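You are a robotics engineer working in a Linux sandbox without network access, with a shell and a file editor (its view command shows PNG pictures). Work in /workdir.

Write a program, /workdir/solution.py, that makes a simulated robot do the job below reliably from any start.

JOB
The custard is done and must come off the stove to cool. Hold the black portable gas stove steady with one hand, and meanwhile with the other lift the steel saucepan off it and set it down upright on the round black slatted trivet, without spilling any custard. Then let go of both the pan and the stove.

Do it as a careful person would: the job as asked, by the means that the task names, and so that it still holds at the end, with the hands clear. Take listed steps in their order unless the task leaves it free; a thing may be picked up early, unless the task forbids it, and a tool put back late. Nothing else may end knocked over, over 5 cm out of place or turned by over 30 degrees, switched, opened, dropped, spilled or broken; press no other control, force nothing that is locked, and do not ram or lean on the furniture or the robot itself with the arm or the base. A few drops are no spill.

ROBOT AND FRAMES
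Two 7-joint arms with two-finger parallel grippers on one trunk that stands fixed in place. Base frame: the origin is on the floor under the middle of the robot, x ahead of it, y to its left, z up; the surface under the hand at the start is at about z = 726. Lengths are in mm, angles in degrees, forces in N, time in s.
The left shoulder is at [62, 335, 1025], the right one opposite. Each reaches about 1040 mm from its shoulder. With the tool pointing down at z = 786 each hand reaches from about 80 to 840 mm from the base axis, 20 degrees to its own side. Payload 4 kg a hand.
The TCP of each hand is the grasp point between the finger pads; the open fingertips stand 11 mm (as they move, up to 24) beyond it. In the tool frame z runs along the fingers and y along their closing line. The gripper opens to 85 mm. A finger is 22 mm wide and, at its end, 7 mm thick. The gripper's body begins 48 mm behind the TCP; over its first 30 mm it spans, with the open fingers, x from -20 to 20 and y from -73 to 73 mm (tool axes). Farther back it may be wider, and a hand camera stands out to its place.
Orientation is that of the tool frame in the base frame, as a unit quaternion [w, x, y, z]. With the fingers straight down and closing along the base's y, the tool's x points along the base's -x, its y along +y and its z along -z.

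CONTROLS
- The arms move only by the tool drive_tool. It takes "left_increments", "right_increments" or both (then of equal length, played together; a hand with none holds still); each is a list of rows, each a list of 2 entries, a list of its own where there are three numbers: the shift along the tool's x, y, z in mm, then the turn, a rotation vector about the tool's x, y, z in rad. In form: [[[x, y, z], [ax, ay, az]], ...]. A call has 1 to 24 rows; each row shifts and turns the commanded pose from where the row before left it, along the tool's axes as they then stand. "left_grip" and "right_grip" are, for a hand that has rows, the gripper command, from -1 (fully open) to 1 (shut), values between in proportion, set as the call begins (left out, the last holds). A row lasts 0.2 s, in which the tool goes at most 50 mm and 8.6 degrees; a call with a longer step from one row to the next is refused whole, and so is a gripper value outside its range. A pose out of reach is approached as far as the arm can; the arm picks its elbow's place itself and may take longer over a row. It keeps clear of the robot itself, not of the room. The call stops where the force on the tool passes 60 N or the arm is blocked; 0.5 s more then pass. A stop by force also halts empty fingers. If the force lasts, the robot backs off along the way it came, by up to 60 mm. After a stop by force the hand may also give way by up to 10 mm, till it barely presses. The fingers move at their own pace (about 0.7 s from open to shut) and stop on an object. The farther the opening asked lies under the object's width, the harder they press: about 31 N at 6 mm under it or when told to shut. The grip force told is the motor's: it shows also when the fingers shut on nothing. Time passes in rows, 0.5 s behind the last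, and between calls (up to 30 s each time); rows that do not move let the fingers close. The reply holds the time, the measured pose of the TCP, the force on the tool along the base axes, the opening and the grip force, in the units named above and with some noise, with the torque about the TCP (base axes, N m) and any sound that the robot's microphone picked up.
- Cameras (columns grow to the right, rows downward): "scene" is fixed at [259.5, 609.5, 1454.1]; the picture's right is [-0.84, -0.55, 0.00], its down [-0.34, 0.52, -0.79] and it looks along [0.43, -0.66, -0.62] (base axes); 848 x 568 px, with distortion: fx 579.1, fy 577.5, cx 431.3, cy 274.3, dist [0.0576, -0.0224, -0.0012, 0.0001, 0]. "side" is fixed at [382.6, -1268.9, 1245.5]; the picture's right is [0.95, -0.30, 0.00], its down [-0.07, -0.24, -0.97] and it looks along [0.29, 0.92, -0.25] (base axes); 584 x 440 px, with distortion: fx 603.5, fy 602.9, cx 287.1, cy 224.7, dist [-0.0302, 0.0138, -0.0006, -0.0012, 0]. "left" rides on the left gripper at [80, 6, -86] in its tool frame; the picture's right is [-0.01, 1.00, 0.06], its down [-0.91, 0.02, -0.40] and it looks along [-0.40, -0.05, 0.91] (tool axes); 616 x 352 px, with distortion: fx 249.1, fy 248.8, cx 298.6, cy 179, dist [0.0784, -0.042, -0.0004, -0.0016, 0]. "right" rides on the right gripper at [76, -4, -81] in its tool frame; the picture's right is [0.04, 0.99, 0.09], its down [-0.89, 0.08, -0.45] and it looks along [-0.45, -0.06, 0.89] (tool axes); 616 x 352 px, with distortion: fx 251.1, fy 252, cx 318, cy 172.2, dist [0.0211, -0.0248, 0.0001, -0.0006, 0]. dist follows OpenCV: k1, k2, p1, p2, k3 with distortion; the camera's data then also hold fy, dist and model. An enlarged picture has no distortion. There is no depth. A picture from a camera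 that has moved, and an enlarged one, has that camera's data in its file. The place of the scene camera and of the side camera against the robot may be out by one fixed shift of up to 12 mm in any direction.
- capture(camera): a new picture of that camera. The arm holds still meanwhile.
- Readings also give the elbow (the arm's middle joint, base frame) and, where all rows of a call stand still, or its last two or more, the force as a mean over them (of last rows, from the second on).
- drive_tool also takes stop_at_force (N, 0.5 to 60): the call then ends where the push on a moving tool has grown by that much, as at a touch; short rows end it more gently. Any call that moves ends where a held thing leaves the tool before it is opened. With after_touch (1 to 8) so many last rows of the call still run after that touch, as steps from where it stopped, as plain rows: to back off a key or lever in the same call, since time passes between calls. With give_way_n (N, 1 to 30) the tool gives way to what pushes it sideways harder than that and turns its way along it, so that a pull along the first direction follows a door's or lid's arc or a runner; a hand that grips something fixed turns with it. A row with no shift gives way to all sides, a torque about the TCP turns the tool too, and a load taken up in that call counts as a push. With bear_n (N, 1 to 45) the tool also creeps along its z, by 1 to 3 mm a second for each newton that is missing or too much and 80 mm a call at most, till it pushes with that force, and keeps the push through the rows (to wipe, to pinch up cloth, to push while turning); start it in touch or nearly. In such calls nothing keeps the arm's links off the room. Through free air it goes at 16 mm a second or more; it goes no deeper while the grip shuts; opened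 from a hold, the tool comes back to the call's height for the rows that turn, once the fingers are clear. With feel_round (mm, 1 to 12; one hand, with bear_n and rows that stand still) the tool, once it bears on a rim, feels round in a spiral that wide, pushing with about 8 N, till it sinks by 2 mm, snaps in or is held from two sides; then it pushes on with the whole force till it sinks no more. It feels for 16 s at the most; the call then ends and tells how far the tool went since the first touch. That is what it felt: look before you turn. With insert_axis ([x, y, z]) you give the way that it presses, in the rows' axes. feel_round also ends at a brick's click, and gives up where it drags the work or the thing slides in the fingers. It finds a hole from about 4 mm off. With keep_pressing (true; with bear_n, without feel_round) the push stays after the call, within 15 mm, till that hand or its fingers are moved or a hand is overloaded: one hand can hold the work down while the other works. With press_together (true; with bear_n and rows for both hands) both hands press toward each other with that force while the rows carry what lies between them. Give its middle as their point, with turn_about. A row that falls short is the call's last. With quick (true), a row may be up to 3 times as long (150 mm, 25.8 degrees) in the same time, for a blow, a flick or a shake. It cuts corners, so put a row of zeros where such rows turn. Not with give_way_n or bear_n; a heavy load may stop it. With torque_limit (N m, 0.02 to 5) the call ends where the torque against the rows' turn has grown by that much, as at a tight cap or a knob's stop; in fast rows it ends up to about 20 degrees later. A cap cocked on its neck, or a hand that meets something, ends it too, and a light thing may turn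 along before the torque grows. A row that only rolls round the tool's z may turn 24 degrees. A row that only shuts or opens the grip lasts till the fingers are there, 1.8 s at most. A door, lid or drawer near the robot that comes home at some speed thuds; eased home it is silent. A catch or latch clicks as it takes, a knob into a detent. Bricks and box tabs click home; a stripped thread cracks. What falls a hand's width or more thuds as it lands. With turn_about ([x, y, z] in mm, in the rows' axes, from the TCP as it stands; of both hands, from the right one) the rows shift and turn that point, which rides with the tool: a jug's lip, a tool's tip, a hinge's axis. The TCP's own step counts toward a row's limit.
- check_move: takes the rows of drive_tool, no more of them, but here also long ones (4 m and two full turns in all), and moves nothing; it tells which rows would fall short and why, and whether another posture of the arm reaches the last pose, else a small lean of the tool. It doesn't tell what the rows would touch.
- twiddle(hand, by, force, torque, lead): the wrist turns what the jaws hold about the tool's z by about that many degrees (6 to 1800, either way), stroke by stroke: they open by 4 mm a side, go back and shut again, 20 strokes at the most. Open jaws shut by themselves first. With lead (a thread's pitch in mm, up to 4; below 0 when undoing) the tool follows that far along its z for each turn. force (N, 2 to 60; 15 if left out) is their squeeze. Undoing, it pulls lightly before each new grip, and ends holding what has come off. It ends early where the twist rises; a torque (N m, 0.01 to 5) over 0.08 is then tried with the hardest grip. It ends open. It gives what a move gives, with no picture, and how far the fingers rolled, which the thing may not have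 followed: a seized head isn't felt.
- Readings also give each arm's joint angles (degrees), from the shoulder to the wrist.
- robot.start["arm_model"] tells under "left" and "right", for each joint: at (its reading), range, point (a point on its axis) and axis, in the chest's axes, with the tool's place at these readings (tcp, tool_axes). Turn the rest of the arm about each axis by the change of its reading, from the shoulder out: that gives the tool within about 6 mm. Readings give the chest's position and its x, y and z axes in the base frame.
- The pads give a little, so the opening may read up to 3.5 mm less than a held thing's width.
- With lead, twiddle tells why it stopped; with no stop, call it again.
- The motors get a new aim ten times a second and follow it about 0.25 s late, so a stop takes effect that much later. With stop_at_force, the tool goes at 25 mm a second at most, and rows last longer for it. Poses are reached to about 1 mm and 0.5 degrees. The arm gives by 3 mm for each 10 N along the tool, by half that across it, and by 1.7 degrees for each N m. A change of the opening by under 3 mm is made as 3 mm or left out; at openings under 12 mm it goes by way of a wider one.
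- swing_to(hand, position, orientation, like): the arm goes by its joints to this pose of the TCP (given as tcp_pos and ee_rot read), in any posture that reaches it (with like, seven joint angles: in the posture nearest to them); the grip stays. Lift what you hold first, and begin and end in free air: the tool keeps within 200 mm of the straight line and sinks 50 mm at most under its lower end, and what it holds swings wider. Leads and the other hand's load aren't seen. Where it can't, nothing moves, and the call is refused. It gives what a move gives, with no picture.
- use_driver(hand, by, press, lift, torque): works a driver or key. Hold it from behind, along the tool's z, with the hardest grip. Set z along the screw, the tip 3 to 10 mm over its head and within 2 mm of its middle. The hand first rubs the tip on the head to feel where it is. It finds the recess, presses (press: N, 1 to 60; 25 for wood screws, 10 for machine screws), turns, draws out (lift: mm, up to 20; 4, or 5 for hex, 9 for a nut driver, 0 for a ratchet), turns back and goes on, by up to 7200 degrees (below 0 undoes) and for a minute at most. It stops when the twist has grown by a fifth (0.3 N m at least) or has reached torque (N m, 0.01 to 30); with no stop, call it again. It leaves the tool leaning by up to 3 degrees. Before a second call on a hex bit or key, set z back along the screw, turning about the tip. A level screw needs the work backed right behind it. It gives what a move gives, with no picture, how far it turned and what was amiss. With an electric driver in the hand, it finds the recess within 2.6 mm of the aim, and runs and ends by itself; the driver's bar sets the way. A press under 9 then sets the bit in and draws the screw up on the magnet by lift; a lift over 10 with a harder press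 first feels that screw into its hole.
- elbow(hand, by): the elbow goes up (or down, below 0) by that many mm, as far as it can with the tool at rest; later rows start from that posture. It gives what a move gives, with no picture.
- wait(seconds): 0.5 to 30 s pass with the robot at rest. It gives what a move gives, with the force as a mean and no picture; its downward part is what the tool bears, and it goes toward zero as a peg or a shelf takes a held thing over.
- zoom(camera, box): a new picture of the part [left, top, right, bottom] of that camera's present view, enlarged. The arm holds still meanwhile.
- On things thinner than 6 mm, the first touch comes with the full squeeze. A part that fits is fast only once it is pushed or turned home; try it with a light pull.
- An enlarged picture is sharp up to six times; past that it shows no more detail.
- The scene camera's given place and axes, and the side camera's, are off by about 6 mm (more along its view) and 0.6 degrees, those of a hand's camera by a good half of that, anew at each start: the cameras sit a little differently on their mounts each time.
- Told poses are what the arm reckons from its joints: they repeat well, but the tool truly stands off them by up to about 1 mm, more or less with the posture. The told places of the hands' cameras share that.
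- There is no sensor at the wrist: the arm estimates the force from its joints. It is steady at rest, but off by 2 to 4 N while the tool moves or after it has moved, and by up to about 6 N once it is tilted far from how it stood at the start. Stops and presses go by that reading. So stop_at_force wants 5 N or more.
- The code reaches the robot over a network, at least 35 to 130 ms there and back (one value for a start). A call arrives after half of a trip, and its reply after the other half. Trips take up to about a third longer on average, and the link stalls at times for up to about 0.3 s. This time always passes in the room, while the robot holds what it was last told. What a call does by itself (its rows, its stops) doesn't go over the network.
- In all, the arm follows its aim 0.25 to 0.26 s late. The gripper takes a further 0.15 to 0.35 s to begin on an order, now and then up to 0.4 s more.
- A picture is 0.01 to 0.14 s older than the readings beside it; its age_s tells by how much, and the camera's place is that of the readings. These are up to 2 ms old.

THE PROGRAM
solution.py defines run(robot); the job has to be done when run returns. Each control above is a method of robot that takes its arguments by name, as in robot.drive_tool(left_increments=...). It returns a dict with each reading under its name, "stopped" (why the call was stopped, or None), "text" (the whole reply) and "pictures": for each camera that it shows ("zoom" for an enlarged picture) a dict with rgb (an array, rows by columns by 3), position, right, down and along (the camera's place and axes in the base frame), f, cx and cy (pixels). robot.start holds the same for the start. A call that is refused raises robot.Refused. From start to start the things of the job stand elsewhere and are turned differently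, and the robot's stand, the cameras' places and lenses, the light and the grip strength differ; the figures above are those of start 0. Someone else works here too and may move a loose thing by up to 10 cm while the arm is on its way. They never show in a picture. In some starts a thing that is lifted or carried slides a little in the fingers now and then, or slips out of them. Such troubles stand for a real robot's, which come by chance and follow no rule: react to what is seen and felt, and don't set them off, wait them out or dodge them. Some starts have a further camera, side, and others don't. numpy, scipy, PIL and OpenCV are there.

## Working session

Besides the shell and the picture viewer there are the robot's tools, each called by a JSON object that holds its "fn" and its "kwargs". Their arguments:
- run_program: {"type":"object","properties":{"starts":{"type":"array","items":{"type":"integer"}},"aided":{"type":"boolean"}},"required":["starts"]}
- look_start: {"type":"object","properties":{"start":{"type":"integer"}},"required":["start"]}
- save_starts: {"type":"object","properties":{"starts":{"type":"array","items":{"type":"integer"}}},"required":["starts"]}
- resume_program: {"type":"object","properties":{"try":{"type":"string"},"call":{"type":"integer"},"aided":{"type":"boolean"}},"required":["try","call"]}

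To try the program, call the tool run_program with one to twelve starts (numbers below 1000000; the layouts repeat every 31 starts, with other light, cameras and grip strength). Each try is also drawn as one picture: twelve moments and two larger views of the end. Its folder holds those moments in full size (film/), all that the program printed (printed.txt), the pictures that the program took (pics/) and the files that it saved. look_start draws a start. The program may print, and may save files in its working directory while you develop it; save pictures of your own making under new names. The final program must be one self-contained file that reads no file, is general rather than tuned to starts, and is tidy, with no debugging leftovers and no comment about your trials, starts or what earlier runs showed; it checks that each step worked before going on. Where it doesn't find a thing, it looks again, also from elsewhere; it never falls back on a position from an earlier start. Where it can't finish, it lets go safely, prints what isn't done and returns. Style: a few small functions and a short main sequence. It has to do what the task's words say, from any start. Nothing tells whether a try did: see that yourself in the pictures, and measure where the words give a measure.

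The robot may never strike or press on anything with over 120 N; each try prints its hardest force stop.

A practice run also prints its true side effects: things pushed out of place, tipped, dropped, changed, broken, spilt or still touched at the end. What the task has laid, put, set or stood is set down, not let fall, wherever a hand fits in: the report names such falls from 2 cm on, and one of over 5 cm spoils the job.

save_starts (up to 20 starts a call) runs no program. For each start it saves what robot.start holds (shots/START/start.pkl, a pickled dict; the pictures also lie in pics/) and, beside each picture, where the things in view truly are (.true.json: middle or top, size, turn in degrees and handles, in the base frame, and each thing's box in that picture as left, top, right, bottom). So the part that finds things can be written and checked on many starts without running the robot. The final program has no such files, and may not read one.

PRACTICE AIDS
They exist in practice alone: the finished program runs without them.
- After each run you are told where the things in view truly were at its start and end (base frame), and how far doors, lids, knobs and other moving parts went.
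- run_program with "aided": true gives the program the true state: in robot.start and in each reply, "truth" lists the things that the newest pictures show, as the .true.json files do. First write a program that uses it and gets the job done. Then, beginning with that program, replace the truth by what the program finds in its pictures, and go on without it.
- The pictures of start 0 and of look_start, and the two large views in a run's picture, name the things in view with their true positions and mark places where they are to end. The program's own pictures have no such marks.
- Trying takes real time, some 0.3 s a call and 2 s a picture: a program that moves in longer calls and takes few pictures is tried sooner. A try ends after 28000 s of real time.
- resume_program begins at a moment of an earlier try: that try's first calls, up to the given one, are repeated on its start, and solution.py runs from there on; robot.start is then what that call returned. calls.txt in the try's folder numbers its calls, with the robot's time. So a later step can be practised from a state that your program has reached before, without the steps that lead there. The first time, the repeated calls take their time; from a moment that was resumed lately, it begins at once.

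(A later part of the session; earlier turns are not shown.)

View /tmp/trial_lifts_316.png

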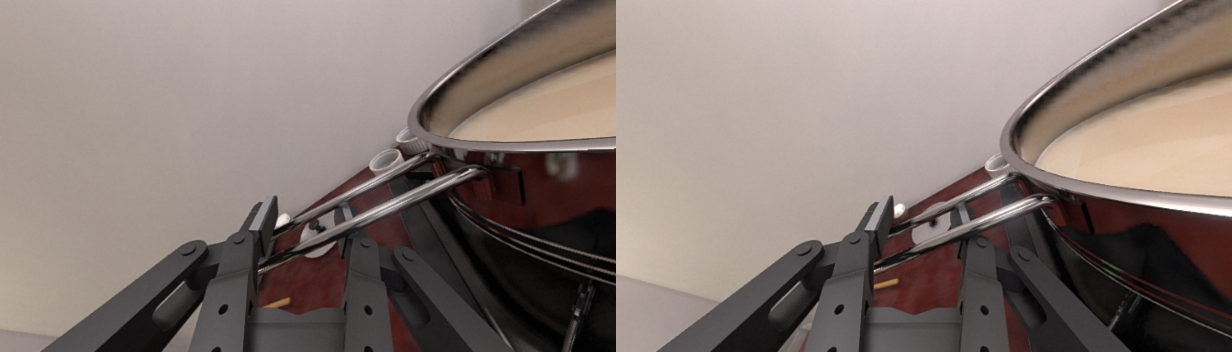

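{"fn": "run_program", "kwargs": {"starts": [320,321,322,323,324,325,326,327,328,329]}}

```text
start 320: the program ran to its end; ended at 154 s after 68 calls; force stops 0; side effects: none; picture: runs/028_start320/film.png
truly, at the start (base frame, mm): portable gas stove middle [798.0, -87.0, 782.0], turned -87.0 degrees; saucepan middle [821.0, 16.0, 895.0], turned 76.0 degrees; trivet top [618.0, 497.0, 752.0], turned 120.0 degrees; cartridge lever middle [650.0, -177.0, 798.0], slid to 0.0 (shut 0.0, open 23.0); bag of plain flour middle [739.0, 266.0, 829.0], turned -106.0 degrees; gas knob middle [658.0, -230.0, 776.0], turned to 0.0 degrees (shut 0.0, open 160.0); trivet middle [618.0, 497.0, 743.0], turned 120.0 degrees
truly, at the end (base frame, mm): portable gas stove middle [798.0, -87.0, 782.0], turned -87.0 degrees; saucepan middle [608.0, 562.0, 805.0], turned 96.0 degrees; trivet top [618.0, 497.0, 752.0], turned 120.0 degrees; cartridge lever middle [650.0, -177.0, 798.0], slid to 0.1 (shut 0.0, open 23.0); gas knob middle [658.0, -229.0, 776.0], turned to 0.0 degrees (shut 0.0, open 160.0); pan support tray middle [802.0, -54.0, 823.0], turned -87.0 degrees; cartridge lid middle [813.0, -233.0, 812.0], turned to -0.0 degrees (shut 0.0, open 100.0); gas cartridge middle [807.0, -221.0, 782.0], turned 93.0 degrees; trivet middle [618.0, 497.0, 743.0], turned 120.0 degrees; whisk middle [463.0, -522.0, 754.0], turned -89.0 degrees; bag of plain flour middle [739.0, 266.0, 829.0], turned -106.0 degrees
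truly, parts that move: cartridge lever slides from 0 (shut) to 23 (open) mm: 0 at the start, 0 to 0.1 on the way, 0.1 at the end; gas knob turns from 0 (shut) to 160 (open) degrees: 0 at the start, 0 to 0 on the way, 0 at the end; cartridge lid turns from 0 (shut) to 100 (open) degrees: -0 at the start, -0 to -0 on the way, -0 at the end; kitchen scale tare button slides from 0 (shut) to 2 (open) mm: -0 at the start, -0 to -0 on the way, -0 at the end
The pan stands on the trivet.

start 321: the program ran to its end; ended at 156 s after 68 calls; force stops 0; side effects: none; picture: runs/028_start321/film.png
truly, at the start (base frame, mm): portable gas stove middle [760.0, -90.0, 785.0], turned -104.0 degrees; saucepan middle [813.0, 4.0, 899.0], turned 59.0 degrees; trivet top [411.0, 257.0, 754.0], turned 125.0 degrees; trivet middle [411.0, 257.0, 745.0], turned 125.0 degrees; cartridge lever middle [590.0, -133.0, 801.0], slid to 0.0 (shut 0.0, open 23.0); gas knob middle [582.0, -187.0, 778.0], turned to 0.0 degrees (shut 0.0, open 160.0); cartridge lid middle [731.0, -237.0, 815.0], turned to -0.0 degrees (shut 0.0, open 100.0); gas cartridge middle [729.0, -223.0, 785.0], turned 76.0 degrees
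truly, at the end (base frame, mm): portable gas stove middle [761.0, -90.0, 785.0], turned -104.0 degrees; saucepan middle [462.0, 323.0, 808.0], turned 51.0 degrees; trivet top [411.0, 257.0, 754.0], turned 125.0 degrees; cartridge lever middle [590.0, -133.0, 801.0], slid to 0.1 (shut 0.0, open 23.0); gas knob middle [583.0, -187.0, 778.0], turned to 0.0 degrees (shut 0.0, open 160.0); cartridge lid middle [731.0, -236.0, 815.0], turned to -0.0 degrees (shut 0.0, open 100.0); pan support tray middle [777.0, -58.0, 826.0], turned -104.0 degrees; gas cartridge middle [729.0, -222.0, 785.0], turned 76.0 degrees; trivet middle [411.0, 257.0, 745.0], turned 125.0 degrees
truly, parts that move: cartridge lever slides from 0 (shut) to 23 (open) mm: 0 at the start, 0 to 0.1 on the way, 0.1 at the end; gas knob turns from 0 (shut) to 160 (open) degrees: 0 at the start, 0 to 0 on the way, 0 at the end; cartridge lid turns from 0 (shut) to 100 (open) degrees: -0 at the start, -0 to -0 on the way, -0 at the end; dial turns from 0 (shut) to 355 (open) degrees: 0 at the start, 0 to 0 on the way, 0 at the end; kitchen scale tare button slides from 0 (shut) to 2 (open) mm: -0 at the start, -0 to -0 on the way, -0 at the end
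The pan stands on the trivet.

start 322: the program ran to its end; ended at 154 s after 68 calls; force stops 0; side effects: none; picture: runs/028_start322/film.png
truly, at the start (base frame, mm): portable gas stove middle [845.0, -142.0, 768.0], turned -90.0 degrees; saucepan middle [874.0, -42.0, 879.0], turned 72.0 degrees; trivet top [455.0, 223.0, 738.0], turned 18.0 degrees; cartridge lever middle [693.0, -221.0, 784.0], slid to 0.0 (shut 0.0, open 23.0); trivet middle [455.0, 223.0, 729.0], turned 18.0 degrees; gas knob middle [698.0, -273.0, 761.0], turned to 0.0 degrees (shut 0.0, open 160.0)
truly, at the end (base frame, mm): portable gas stove middle [845.0, -141.0, 768.0], turned -91.0 degrees; saucepan middle [501.0, 287.0, 790.0], turned 57.0 degrees; trivet top [455.0, 223.0, 738.0], turned 18.0 degrees; cartridge lever middle [693.0, -221.0, 784.0], slid to 0.1 (shut 0.0, open 23.0); gas knob middle [699.0, -273.0, 761.0], turned to 0.0 degrees (shut 0.0, open 160.0); pan support tray middle [851.0, -110.0, 808.0], turned -91.0 degrees; cartridge lid middle [850.0, -287.0, 797.0], turned to -0.0 degrees (shut 0.0, open 100.0); gas cartridge middle [845.0, -274.0, 768.0], turned 89.0 degrees; trivet middle [455.0, 223.0, 729.0], turned 18.0 degrees; whisk middle [491.0, -530.0, 740.0], turned -90.0 degrees; spoon rest middle [674.0, -507.0, 734.0], turned -102.0 degrees
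truly, parts that move: cartridge lever slides from 0 (shut) to 23 (open) mm: 0 at the start, 0 to 0.1 on the way, 0.1 at the end; gas knob turns from 0 (shut) to 160 (open) degrees: 0 at the start, 0 to 0 on the way, 0 at the end; cartridge lid turns from 0 (shut) to 100 (open) degrees: -0 at the start, -0 to -0 on the way, -0 at the end; dial turns from 0 (shut) to 355 (open) degrees: 0 at the start, 0 to 0 on the way, 0 at the end
The pan stands on the trivet.

start 323: the program ran to its end; ended at 151 s after 68 calls; force stops 0; side effects: none; picture: runs/028_start323/film.png
truly, at the start (base frame, mm): portable gas stove middle [788.0, -274.0, 755.0], turned -77.0 degrees; saucepan middle [793.0, -172.0, 864.0], turned 86.0 degrees; trivet top [505.0, 173.0, 726.0], turned 93.0 degrees; trivet middle [505.0, 173.0, 717.0], turned 93.0 degrees; cartridge lever middle [661.0, -385.0, 771.0], slid to 0.0 (shut 0.0, open 22.0); gas knob middle [677.0, -434.0, 749.0], turned to 0.0 degrees (shut 0.0, open 160.0); lid middle [765.0, 79.0, 797.0], turned 39.0 degrees
truly, at the end (base frame, mm): portable gas stove middle [788.0, -274.0, 755.0], turned -77.0 degrees; saucepan middle [551.0, 238.0, 777.0], turned 47.0 degrees; trivet top [505.0, 173.0, 726.0], turned 93.0 degrees; cartridge lever middle [661.0, -385.0, 771.0], slid to 0.1 (shut 0.0, open 22.0); gas knob middle [678.0, -434.0, 749.0], turned to 0.0 degrees (shut 0.0, open 160.0); pan support tray middle [787.0, -242.0, 794.0], turned -77.0 degrees; cartridge lid middle [826.0, -412.0, 784.0], turned to -0.0 degrees (shut 0.0, open 100.0); gas cartridge middle [819.0, -401.0, 755.0], turned 103.0 degrees; whisk middle [421.0, -611.0, 728.0], turned -97.0 degrees; spoon rest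 middle [597.0, -621.0, 723.0], turned -54.0 degrees; trivet middle [505.0, 173.0, 717.0], turned 93.0 degrees
truly, parts that move: cartridge lever slides from 0 (shut) to 22 (open) mm: 0 at the start, 0 to 0.1 on the way, 0.1 at the end; gas knob turns from 0 (shut) to 160 (open) degrees: 0 at the start, 0 to 0 on the way, 0 at the end; cartridge lid turns from 0 (shut) to 100 (open) degrees: -0 at the start, -0 to -0 on the way, -0 at the end; kitchen scale tare button slides from 0 (shut) to 2 (open) mm: -0 at the start, -0 to -0 on the way, -0 at the end
The pan stands on the trivet.

start 324: the program ran to its end; ended at 159 s after 68 calls; force stops 0; side effects: none; picture: runs/028_start324/film.png
truly, at the start (base frame, mm): portable gas stove middle [766.0, -164.0, 788.0], turned -91.0 degrees; saucepan middle [796.0, -61.0, 902.0], turned 72.0 degrees; trivet top [391.0, 367.0, 758.0], turned 74.0 degrees; cartridge lever middle [611.0, -244.0, 805.0], slid to 0.0 (shut 0.0, open 23.0); trivet middle [391.0, 367.0, 749.0], turned 74.0 degrees; gas knob middle [616.0, -297.0, 782.0], turned to 0.0 degrees (shut 0.0, open 160.0); mug middle [632.0, 318.0, 787.0], turned -116.0 degrees
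truly, at the end (base frame, mm): portable gas stove middle [766.0, -163.0, 788.0], turned -91.0 degrees; saucepan middle [426.0, 441.0, 811.0], turned 72.0 degrees; trivet top [391.0, 367.0, 758.0], turned 74.0 degrees; cartridge lever middle [611.0, -243.0, 805.0], slid to 0.1 (shut 0.0, open 23.0); gas knob middle [616.0, -297.0, 782.0], turned to 0.0 degrees (shut 0.0, open 160.0); pan support tray middle [773.0, -131.0, 829.0], turned -91.0 degrees; cartridge lid middle [771.0, -312.0, 818.0], turned to -0.0 degrees (shut 0.0, open 100.0); gas cartridge middle [766.0, -299.0, 788.0], turned 89.0 degrees; trivet middle [391.0, 367.0, 749.0], turned 74.0 degrees
truly, parts that move: cartridge lever slides from 0 (shut) to 23 (open) mm: 0 at the start, 0 to 0.1 on the way, 0.1 at the end; gas knob turns from 0 (shut) to 160 (open) degrees: 0 at the start, 0 to 0 on the way, 0 at the end; cartridge lid turns from 0 (shut) to 100 (open) degrees: -0 at the start, -0 to -0 on the way, -0 at the end; dial turns from 0 (shut) to 355 (open) degrees: 0 at the start, 0 to 0 on the way, 0 at the end
The pan stands on the trivet.

start 325: the program ran to its end; ended at 163 s after 74 calls; force stops 0; side effects: none; picture: runs/028_start325/film.png
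truly, at the start (base frame, mm): portable gas stove middle [783.0, -147.0, 738.0], turned -104.0 degrees; saucepan middle [833.0, -58.0, 847.0], turned 59.0 degrees; trivet top [442.0, 142.0, 709.0], turned 20.0 degrees; trivet middle [442.0, 142.0, 701.0], turned 20.0 degrees; lid middle [767.0, 171.0, 780.0], turned 111.0 degrees; cartridge lever middle [620.0, -187.0, 754.0], slid to 0.0 (shut 0.0, open 22.0); dried yeast jar middle [767.0, 171.0, 739.0], turned 111.0 degrees; gas knob middle [613.0, -238.0, 732.0], turned to 0.0 degrees (shut 0.0, open 160.0)
truly, at the end (base frame, mm): portable gas stove middle [783.0, -146.0, 738.0], turned -104.0 degrees; saucepan middle [489.0, 173.0, 760.0], turned 38.0 degrees; trivet top [441.0, 141.0, 709.0], turned 20.0 degrees; cartridge lever middle [621.0, -187.0, 754.0], slid to 0.1 (shut 0.0, open 22.0); gas knob middle [613.0, -237.0, 732.0], turned to 0.0 degrees (shut 0.0, open 160.0); cartridge lid middle [754.0, -286.0, 767.0], turned to -0.0 degrees (shut 0.0, open 100.0); pan support tray middle [796.0, -118.0, 777.0], turned -104.0 degrees; gas cartridge middle [753.0, -272.0, 738.0], turned 76.0 degrees; trivet middle [441.0, 141.0, 701.0], turned 20.0 degrees; whisk middle [464.0, -496.0, 711.0], turned -86.0 degrees; spoon rest middle [653.0, -444.0, 705.0], turned -34.0 degrees; lid middle [611.0, -520.0, 780.0], turned 49.0 degrees; lid middle [767.0, 171.0, 780.0], turned 111.0 degrees; vanilla jar middle [611.0, -520.0, 739.0], turned 49.0 degrees; dried yeast jar middle [767.0, 171.0, 739.0], turned 111.0 degrees
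truly, parts that move: cartridge lever slides from 0 (shut) to 22 (open) mm: 0 at the start, 0 to 0.1 on the way, 0.1 at the end; gas knob turns from 0 (shut) to 160 (open) degrees: 0 at the start, 0 to 0 on the way, 0 at the end; cartridge lid turns from 0 (shut) to 100 (open) degrees: -0 at the start, -0 to -0 on the way, -0 at the end; dial turns from 0 (shut) to 355 (open) degrees: 0 at the start, 0 to 0 on the way, 0 at the end
The pan stands on the trivet.

start 326: the program ran to its end; ended at 153 s after 68 calls; force stops 0; side effects: none; picture: runs/028_start326/film.png
truly, at the start (base frame, mm): portable gas stove middle [791.0, -136.0, 790.0], turned -98.0 degrees; saucepan middle [834.0, -37.0, 904.0], turned 65.0 degrees; trivet top [528.0, 344.0, 759.0], turned 105.0 degrees; trivet middle [528.0, 344.0, 750.0], turned 105.0 degrees
truly, at the end (base frame, mm): portable gas stove middle [791.0, -136.0, 790.0], turned -98.0 degrees; saucepan middle [545.0, 413.0, 813.0], turned 73.0 degrees; trivet top [528.0, 344.0, 759.0], turned 105.0 degrees; cartridge lever middle [626.0, -198.0, 806.0], slid to 0.1 (shut 0.0, open 23.0); gas knob middle [625.0, -252.0, 783.0], turned to 0.0 degrees (shut 0.0, open 160.0); pan support tray middle [802.0, -104.0, 831.0], turned -98.0 degrees; cartridge lid middle [778.0, -285.0, 820.0], turned to -0.0 degrees (shut 0.0, open 100.0); gas cartridge middle [775.0, -271.0, 790.0], turned 82.0 degrees; whisk middle [452.0, -498.0, 761.0], turned -86.0 degrees; trivet middle [528.0, 344.0, 750.0], turned 105.0 degrees
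truly, parts that move: cartridge lever slides from 0 (shut) to 23 (open) mm: 0 at the start, 0 to 0.1 on the way, 0.1 at the end; gas knob turns from 0 (shut) to 160 (open) degrees: 0 at the start, 0 to 0 on the way, 0 at the end; cartridge lid turns from 0 (shut) to 100 (open) degrees: -0 at the start, -0 to -0 on the way, -0 at the end; kitchen scale tare button slides from 0 (shut) to 2 (open) mm: -0 at the start, -0 to -0 on the way, -0 at the end
The pan stands on the trivet.

start 327: the program ran to its end; ended at 151 s after 70 calls; force stops 0; side effects: none; picture: runs/028_start327/film.png
truly, at the start (base frame, mm): portable gas stove middle [830.0, -148.0, 780.0], turned -75.0 degrees; saucepan middle [832.0, -41.0, 894.0], turned 87.0 degrees; trivet top [436.0, 171.0, 750.0], turned 170.0 degrees; trivet middle [436.0, 171.0, 741.0], turned 170.0 degrees; cartridge lever middle [701.0, -267.0, 797.0], slid to 0.0 (shut 0.0, open 23.0); gas knob middle [720.0, -317.0, 774.0], turned to 0.0 degrees (shut 0.0, open 160.0)
truly, at the end (base frame, mm): portable gas stove middle [830.0, -148.0, 780.0], turned -75.0 degrees; saucepan middle [497.0, 230.0, 803.0], turned 38.0 degrees; trivet top [436.0, 171.0, 750.0], turned 170.0 degrees; cartridge lever middle [701.0, -267.0, 797.0], slid to 0.1 (shut 0.0, open 23.0); gas knob middle [720.0, -317.0, 774.0], turned to 0.0 degrees (shut 0.0, open 160.0); pan support tray middle [828.0, -109.0, 821.0], turned -76.0 degrees; cartridge lid middle [874.0, -290.0, 810.0], turned to -0.0 degrees (shut 0.0, open 100.0); gas cartridge middle [866.0, -279.0, 780.0], turned 105.0 degrees; whisk middle [477.0, -555.0, 752.0], turned -90.0 degrees; trivet middle [436.0, 171.0, 741.0], turned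 170.0 degrees; spoon rest middle [651.0, -581.0, 746.0], turned -64.0 degrees
truly, parts that move: cartridge lever slides from 0 (shut) to 23 (open) mm: 0 at the start, 0 to 0.1 on the way, 0.1 at the end; gas knob turns from 0 (shut) to 160 (open) degrees: 0 at the start, 0 to 0 on the way, 0 at the end; cartridge lid turns from 0 (shut) to 100 (open) degrees: -0 at the start, -0 to -0 on the way, -0 at the end
The pan stands on the trivet.

start 328: the program ran to its end; ended at 159 s after 68 calls; force stops 0; side effects: none; picture: runs/028_start328/film.png
truly, at the start (base frame, mm): portable gas stove middle [757.0, -309.0, 779.0], turned -114.0 degrees; saucepan middle [825.0, -228.0, 892.0], turned 48.0 degrees; trivet top [470.0, 203.0, 749.0], turned 87.0 degrees; caster sugar bag middle [616.0, 14.0, 802.0], turned 116.0 degrees; trivet middle [470.0, 203.0, 740.0], turned 87.0 degrees; cartridge lever middle [583.0, -321.0, 795.0], slid to 0.0 (shut 0.0, open 23.0); gas knob middle [567.0, -371.0, 772.0], turned to 0.0 degrees (shut 0.0, open 160.0)
truly, at the end (base frame, mm): portable gas stove middle [757.0, -309.0, 779.0], turned -114.0 degrees; saucepan middle [513.0, 254.0, 802.0], turned 57.0 degrees; trivet top [470.0, 203.0, 749.0], turned 87.0 degrees; cartridge lever middle [584.0, -320.0, 795.0], slid to 0.1 (shut 0.0, open 23.0); gas knob middle [567.0, -371.0, 772.0], turned to 0.0 degrees (shut 0.0, open 160.0); cartridge lid middle [702.0, -446.0, 809.0], turned to -0.0 degrees (shut 0.0, open 100.0); pan support tray middle [776.0, -282.0, 820.0], turned -114.0 degrees; gas cartridge middle [703.0, -432.0, 779.0], turned 66.0 degrees; caster sugar bag middle [616.0, 14.0, 802.0], turned 116.0 degrees;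 trivet middle [470.0, 203.0, 740.0], turned 87.0 degrees; whisk middle [399.0, -655.0, 751.0], turned -98.0 degrees
truly, parts that move: cartridge lever slides from 0 (shut) to 23 (open) mm: 0 at the start, 0 to 0.1 on the way, 0.1 at the end; gas knob turns from 0 (shut) to 160 (open) degrees: 0 at the start, 0 to 0 on the way, 0 at the end; cartridge lid turns from 0 (shut) to 100 (open) degrees: -0 at the start, -0 to -0 on the way, -0 at the end; dial turns from 0 (shut) to 355 (open) degrees: 0 at the start, 0 to 0 on the way, 0 at the end
The pan stands on the trivet.

start 329: the program ran to its end; ended at 157 s after 67 calls; force stops 0; side effects: none; picture: runs/028_start329/film.png
truly, at the start (base frame, mm): portable gas stove middle [854.0, -175.0, 764.0], turned -72.0 degrees; saucepan middle [865.0, -81.0, 875.0], turned 84.0 degrees; trivet top [703.0, 251.0, 735.0], turned 110.0 degrees
truly, at the end (base frame, mm): portable gas stove middle [854.0, -175.0, 764.0], turned -72.0 degrees; saucepan middle [718.0, 331.0, 787.0], turned 80.0 degrees; trivet top [703.0, 251.0, 735.0], turned 110.0 degrees; cartridge lever middle [736.0, -297.0, 780.0], slid to 0.1 (shut 0.0, open 22.0); gas knob middle [758.0, -345.0, 758.0], turned to 0.0 degrees (shut 0.0, open 160.0); pan support tray middle [850.0, -143.0, 804.0], turned -72.0 degrees; cartridge lid middle [905.0, -310.0, 793.0], turned to -0.0 degrees (shut 0.0, open 100.0); gas cartridge middle [896.0, -299.0, 764.0], turned 108.0 degrees; whisk middle [528.0, -551.0, 737.0], turned -87.0 degrees; trivet middle [703.0, 251.0, 726.0], turned 110.0 degrees; spoon rest middle [699.0, -598.0, 731.0], turned -29.0 degrees
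truly, parts that move: cartridge lever slides from 0 (shut) to 22 (open) mm: 0 at the start, 0 to 0.1 on the way, 0.1 at the end; cartridge lid turns from 0 (shut) to 100 (open) degrees: -0 at the start, -0 to -0 on the way, -0 at the end; gas knob turns from 0 (shut) to 160 (open) degrees: 0 at the start, 0 to 0 on the way, 0 at the end; kitchen scale tare button slides from 0 (shut) to 2 (open) mm: -0 at the start, -0 to -0 on the way, -0 at the end; dial turns from 0 (shut) to 355 (open) degrees: 0 at the start, 0 to 0 on the way, 0 at the end
The pan stands on the trivet.
```

```bash
cd /workdir && python3 -c "
import numpy as np
D={320:((608,562,805,96),(618,497,752)),321:((462,323,808,51),(411,257,754)),322:((501,287,790,57),(455,223,738)),323:((551,238,777,47),(505,173,726)),324:((426,441,811,72),(391,367,758)),325:((489,173,760,38),(441,141,709)),326:((545,413,813,73),(528,344,759)),327:((497,230,803,38),(436,171,750)),328:((513,254,802,57),(470,203,749)),329:((718,331,787,80),(703,251,735))}
for k,(p,t) in D.items():
    a=np.radians(p[3]); c=np.array(p[:2])-76*np.array([np.cos(a),np.sin(a)])
    print(k, np.round(c-np.array(t[:2]),1), round(float(np.linalg.norm(c-np.array(t[:2]))),1), 'height', p[2]-t[2])
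"; awk '{printf "%s:%s ", $2, $4}' runs/028_start325/calls.txt; echo; cmp solution.py runs/028_start325/solution.py && echo same; grep -n "open(\|truth\|pickle\|import " solution.py
```

```text
320 [ -2.1 -10.6] 10.8 height 53
321 [3.2 6.9] 7.6 height 54
322 [4.6 0.3] 4.6 height 52
323 [-5.8  9.4] 11.1 height 51
324 [11.5  1.7] 11.6 height 53
325 [-11.9 -14.8] 19.0 height 51
326 [-5.2 -3.7] 6.4 height 54
327 [ 1.1 12.2] 12.3 height 53
328 [  1.6 -12.7] 12.8 height 53
329 [1.8 5.2] 5.5 height 52
8.9:swing_to 9.0:capture 10.9:swing_to 11.0:capture 11.1:zoom 13.6:drive_tool 19.6:swing_to 21.0:drive_tool 21.1:capture 27.2:drive_tool 28.3:wait 31.3:drive_tool 33.1:drive_tool 34.2:wait 40.2:swing_to 40.3:capture 46.0:swing_to 46.1:capture 50.2:swing_to 50.3:capture 55.9:swing_to 56.0:capture 56.1:zoom 56.2:capture 56.4:capture 59.6:swing_to 59.7:capture 59.8:zoom 62.1:drive_tool 68.9:swing_to 75.1:drive_tool 75.2:capture 78.3:drive_tool 79.4:wait 82.2:drive_tool 83.6:drive_tool 85.6:drive_tool 86.7:wait 89.2:drive_tool 90.7:drive_tool 93.3:drive_tool 95.4:drive_tool 96.6:drive_tool 100.4:drive_tool 101.5:wait 101.6:capture 107.0:drive_tool 108.1:wait 113.2:drive_tool 116.1:elbow 116.2:capture 116.4:capture 116.7:check_move 120.4:drive_tool 125.2:drive_tool 129.1:drive_tool 130.2:wait 130.3:capture 130.5:capture 130.7:capture 130.8:capture 132.8:wait 135.8:drive_tool 138.8:drive_tool 142.6:drive_tool 144.4:drive_tool 145.8:drive_tool 147.8:drive_tool 151.1:drive_tool 159.6:swing_to 159.7:capture 159.8:zoom 161.2:drive_tool 162.8:drive_tool 
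same
6:import cv2
7:import numpy as np
8:from scipy import ndimage
9:from scipy.spatial.transform import Rotation
638:            unmoved = apart(rim, scene.rim) < 12  # then the truth lies between what the two hands saw
```

View /workdir/runs/028_start325/film.png

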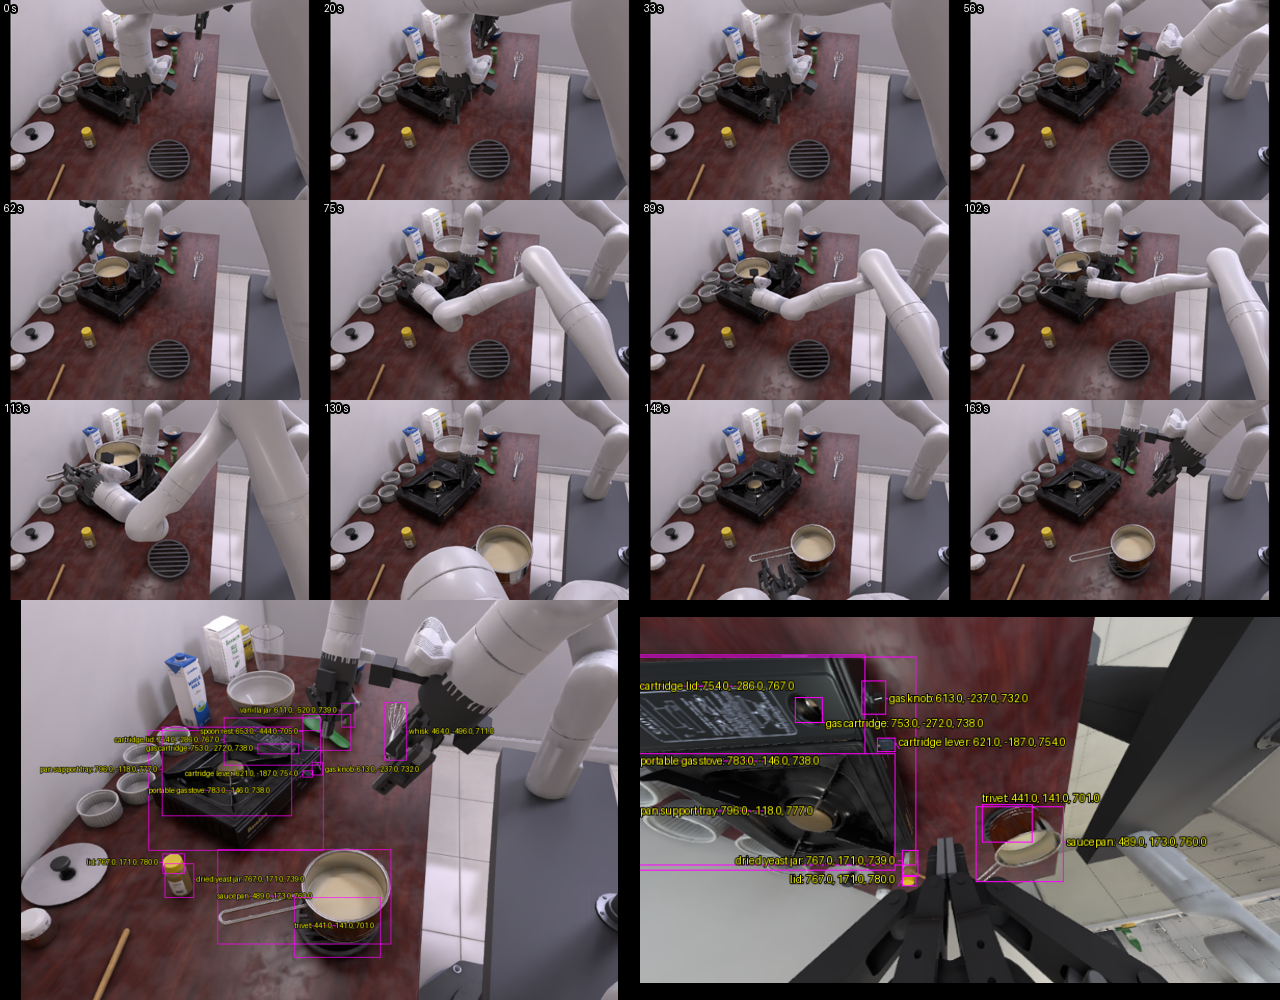

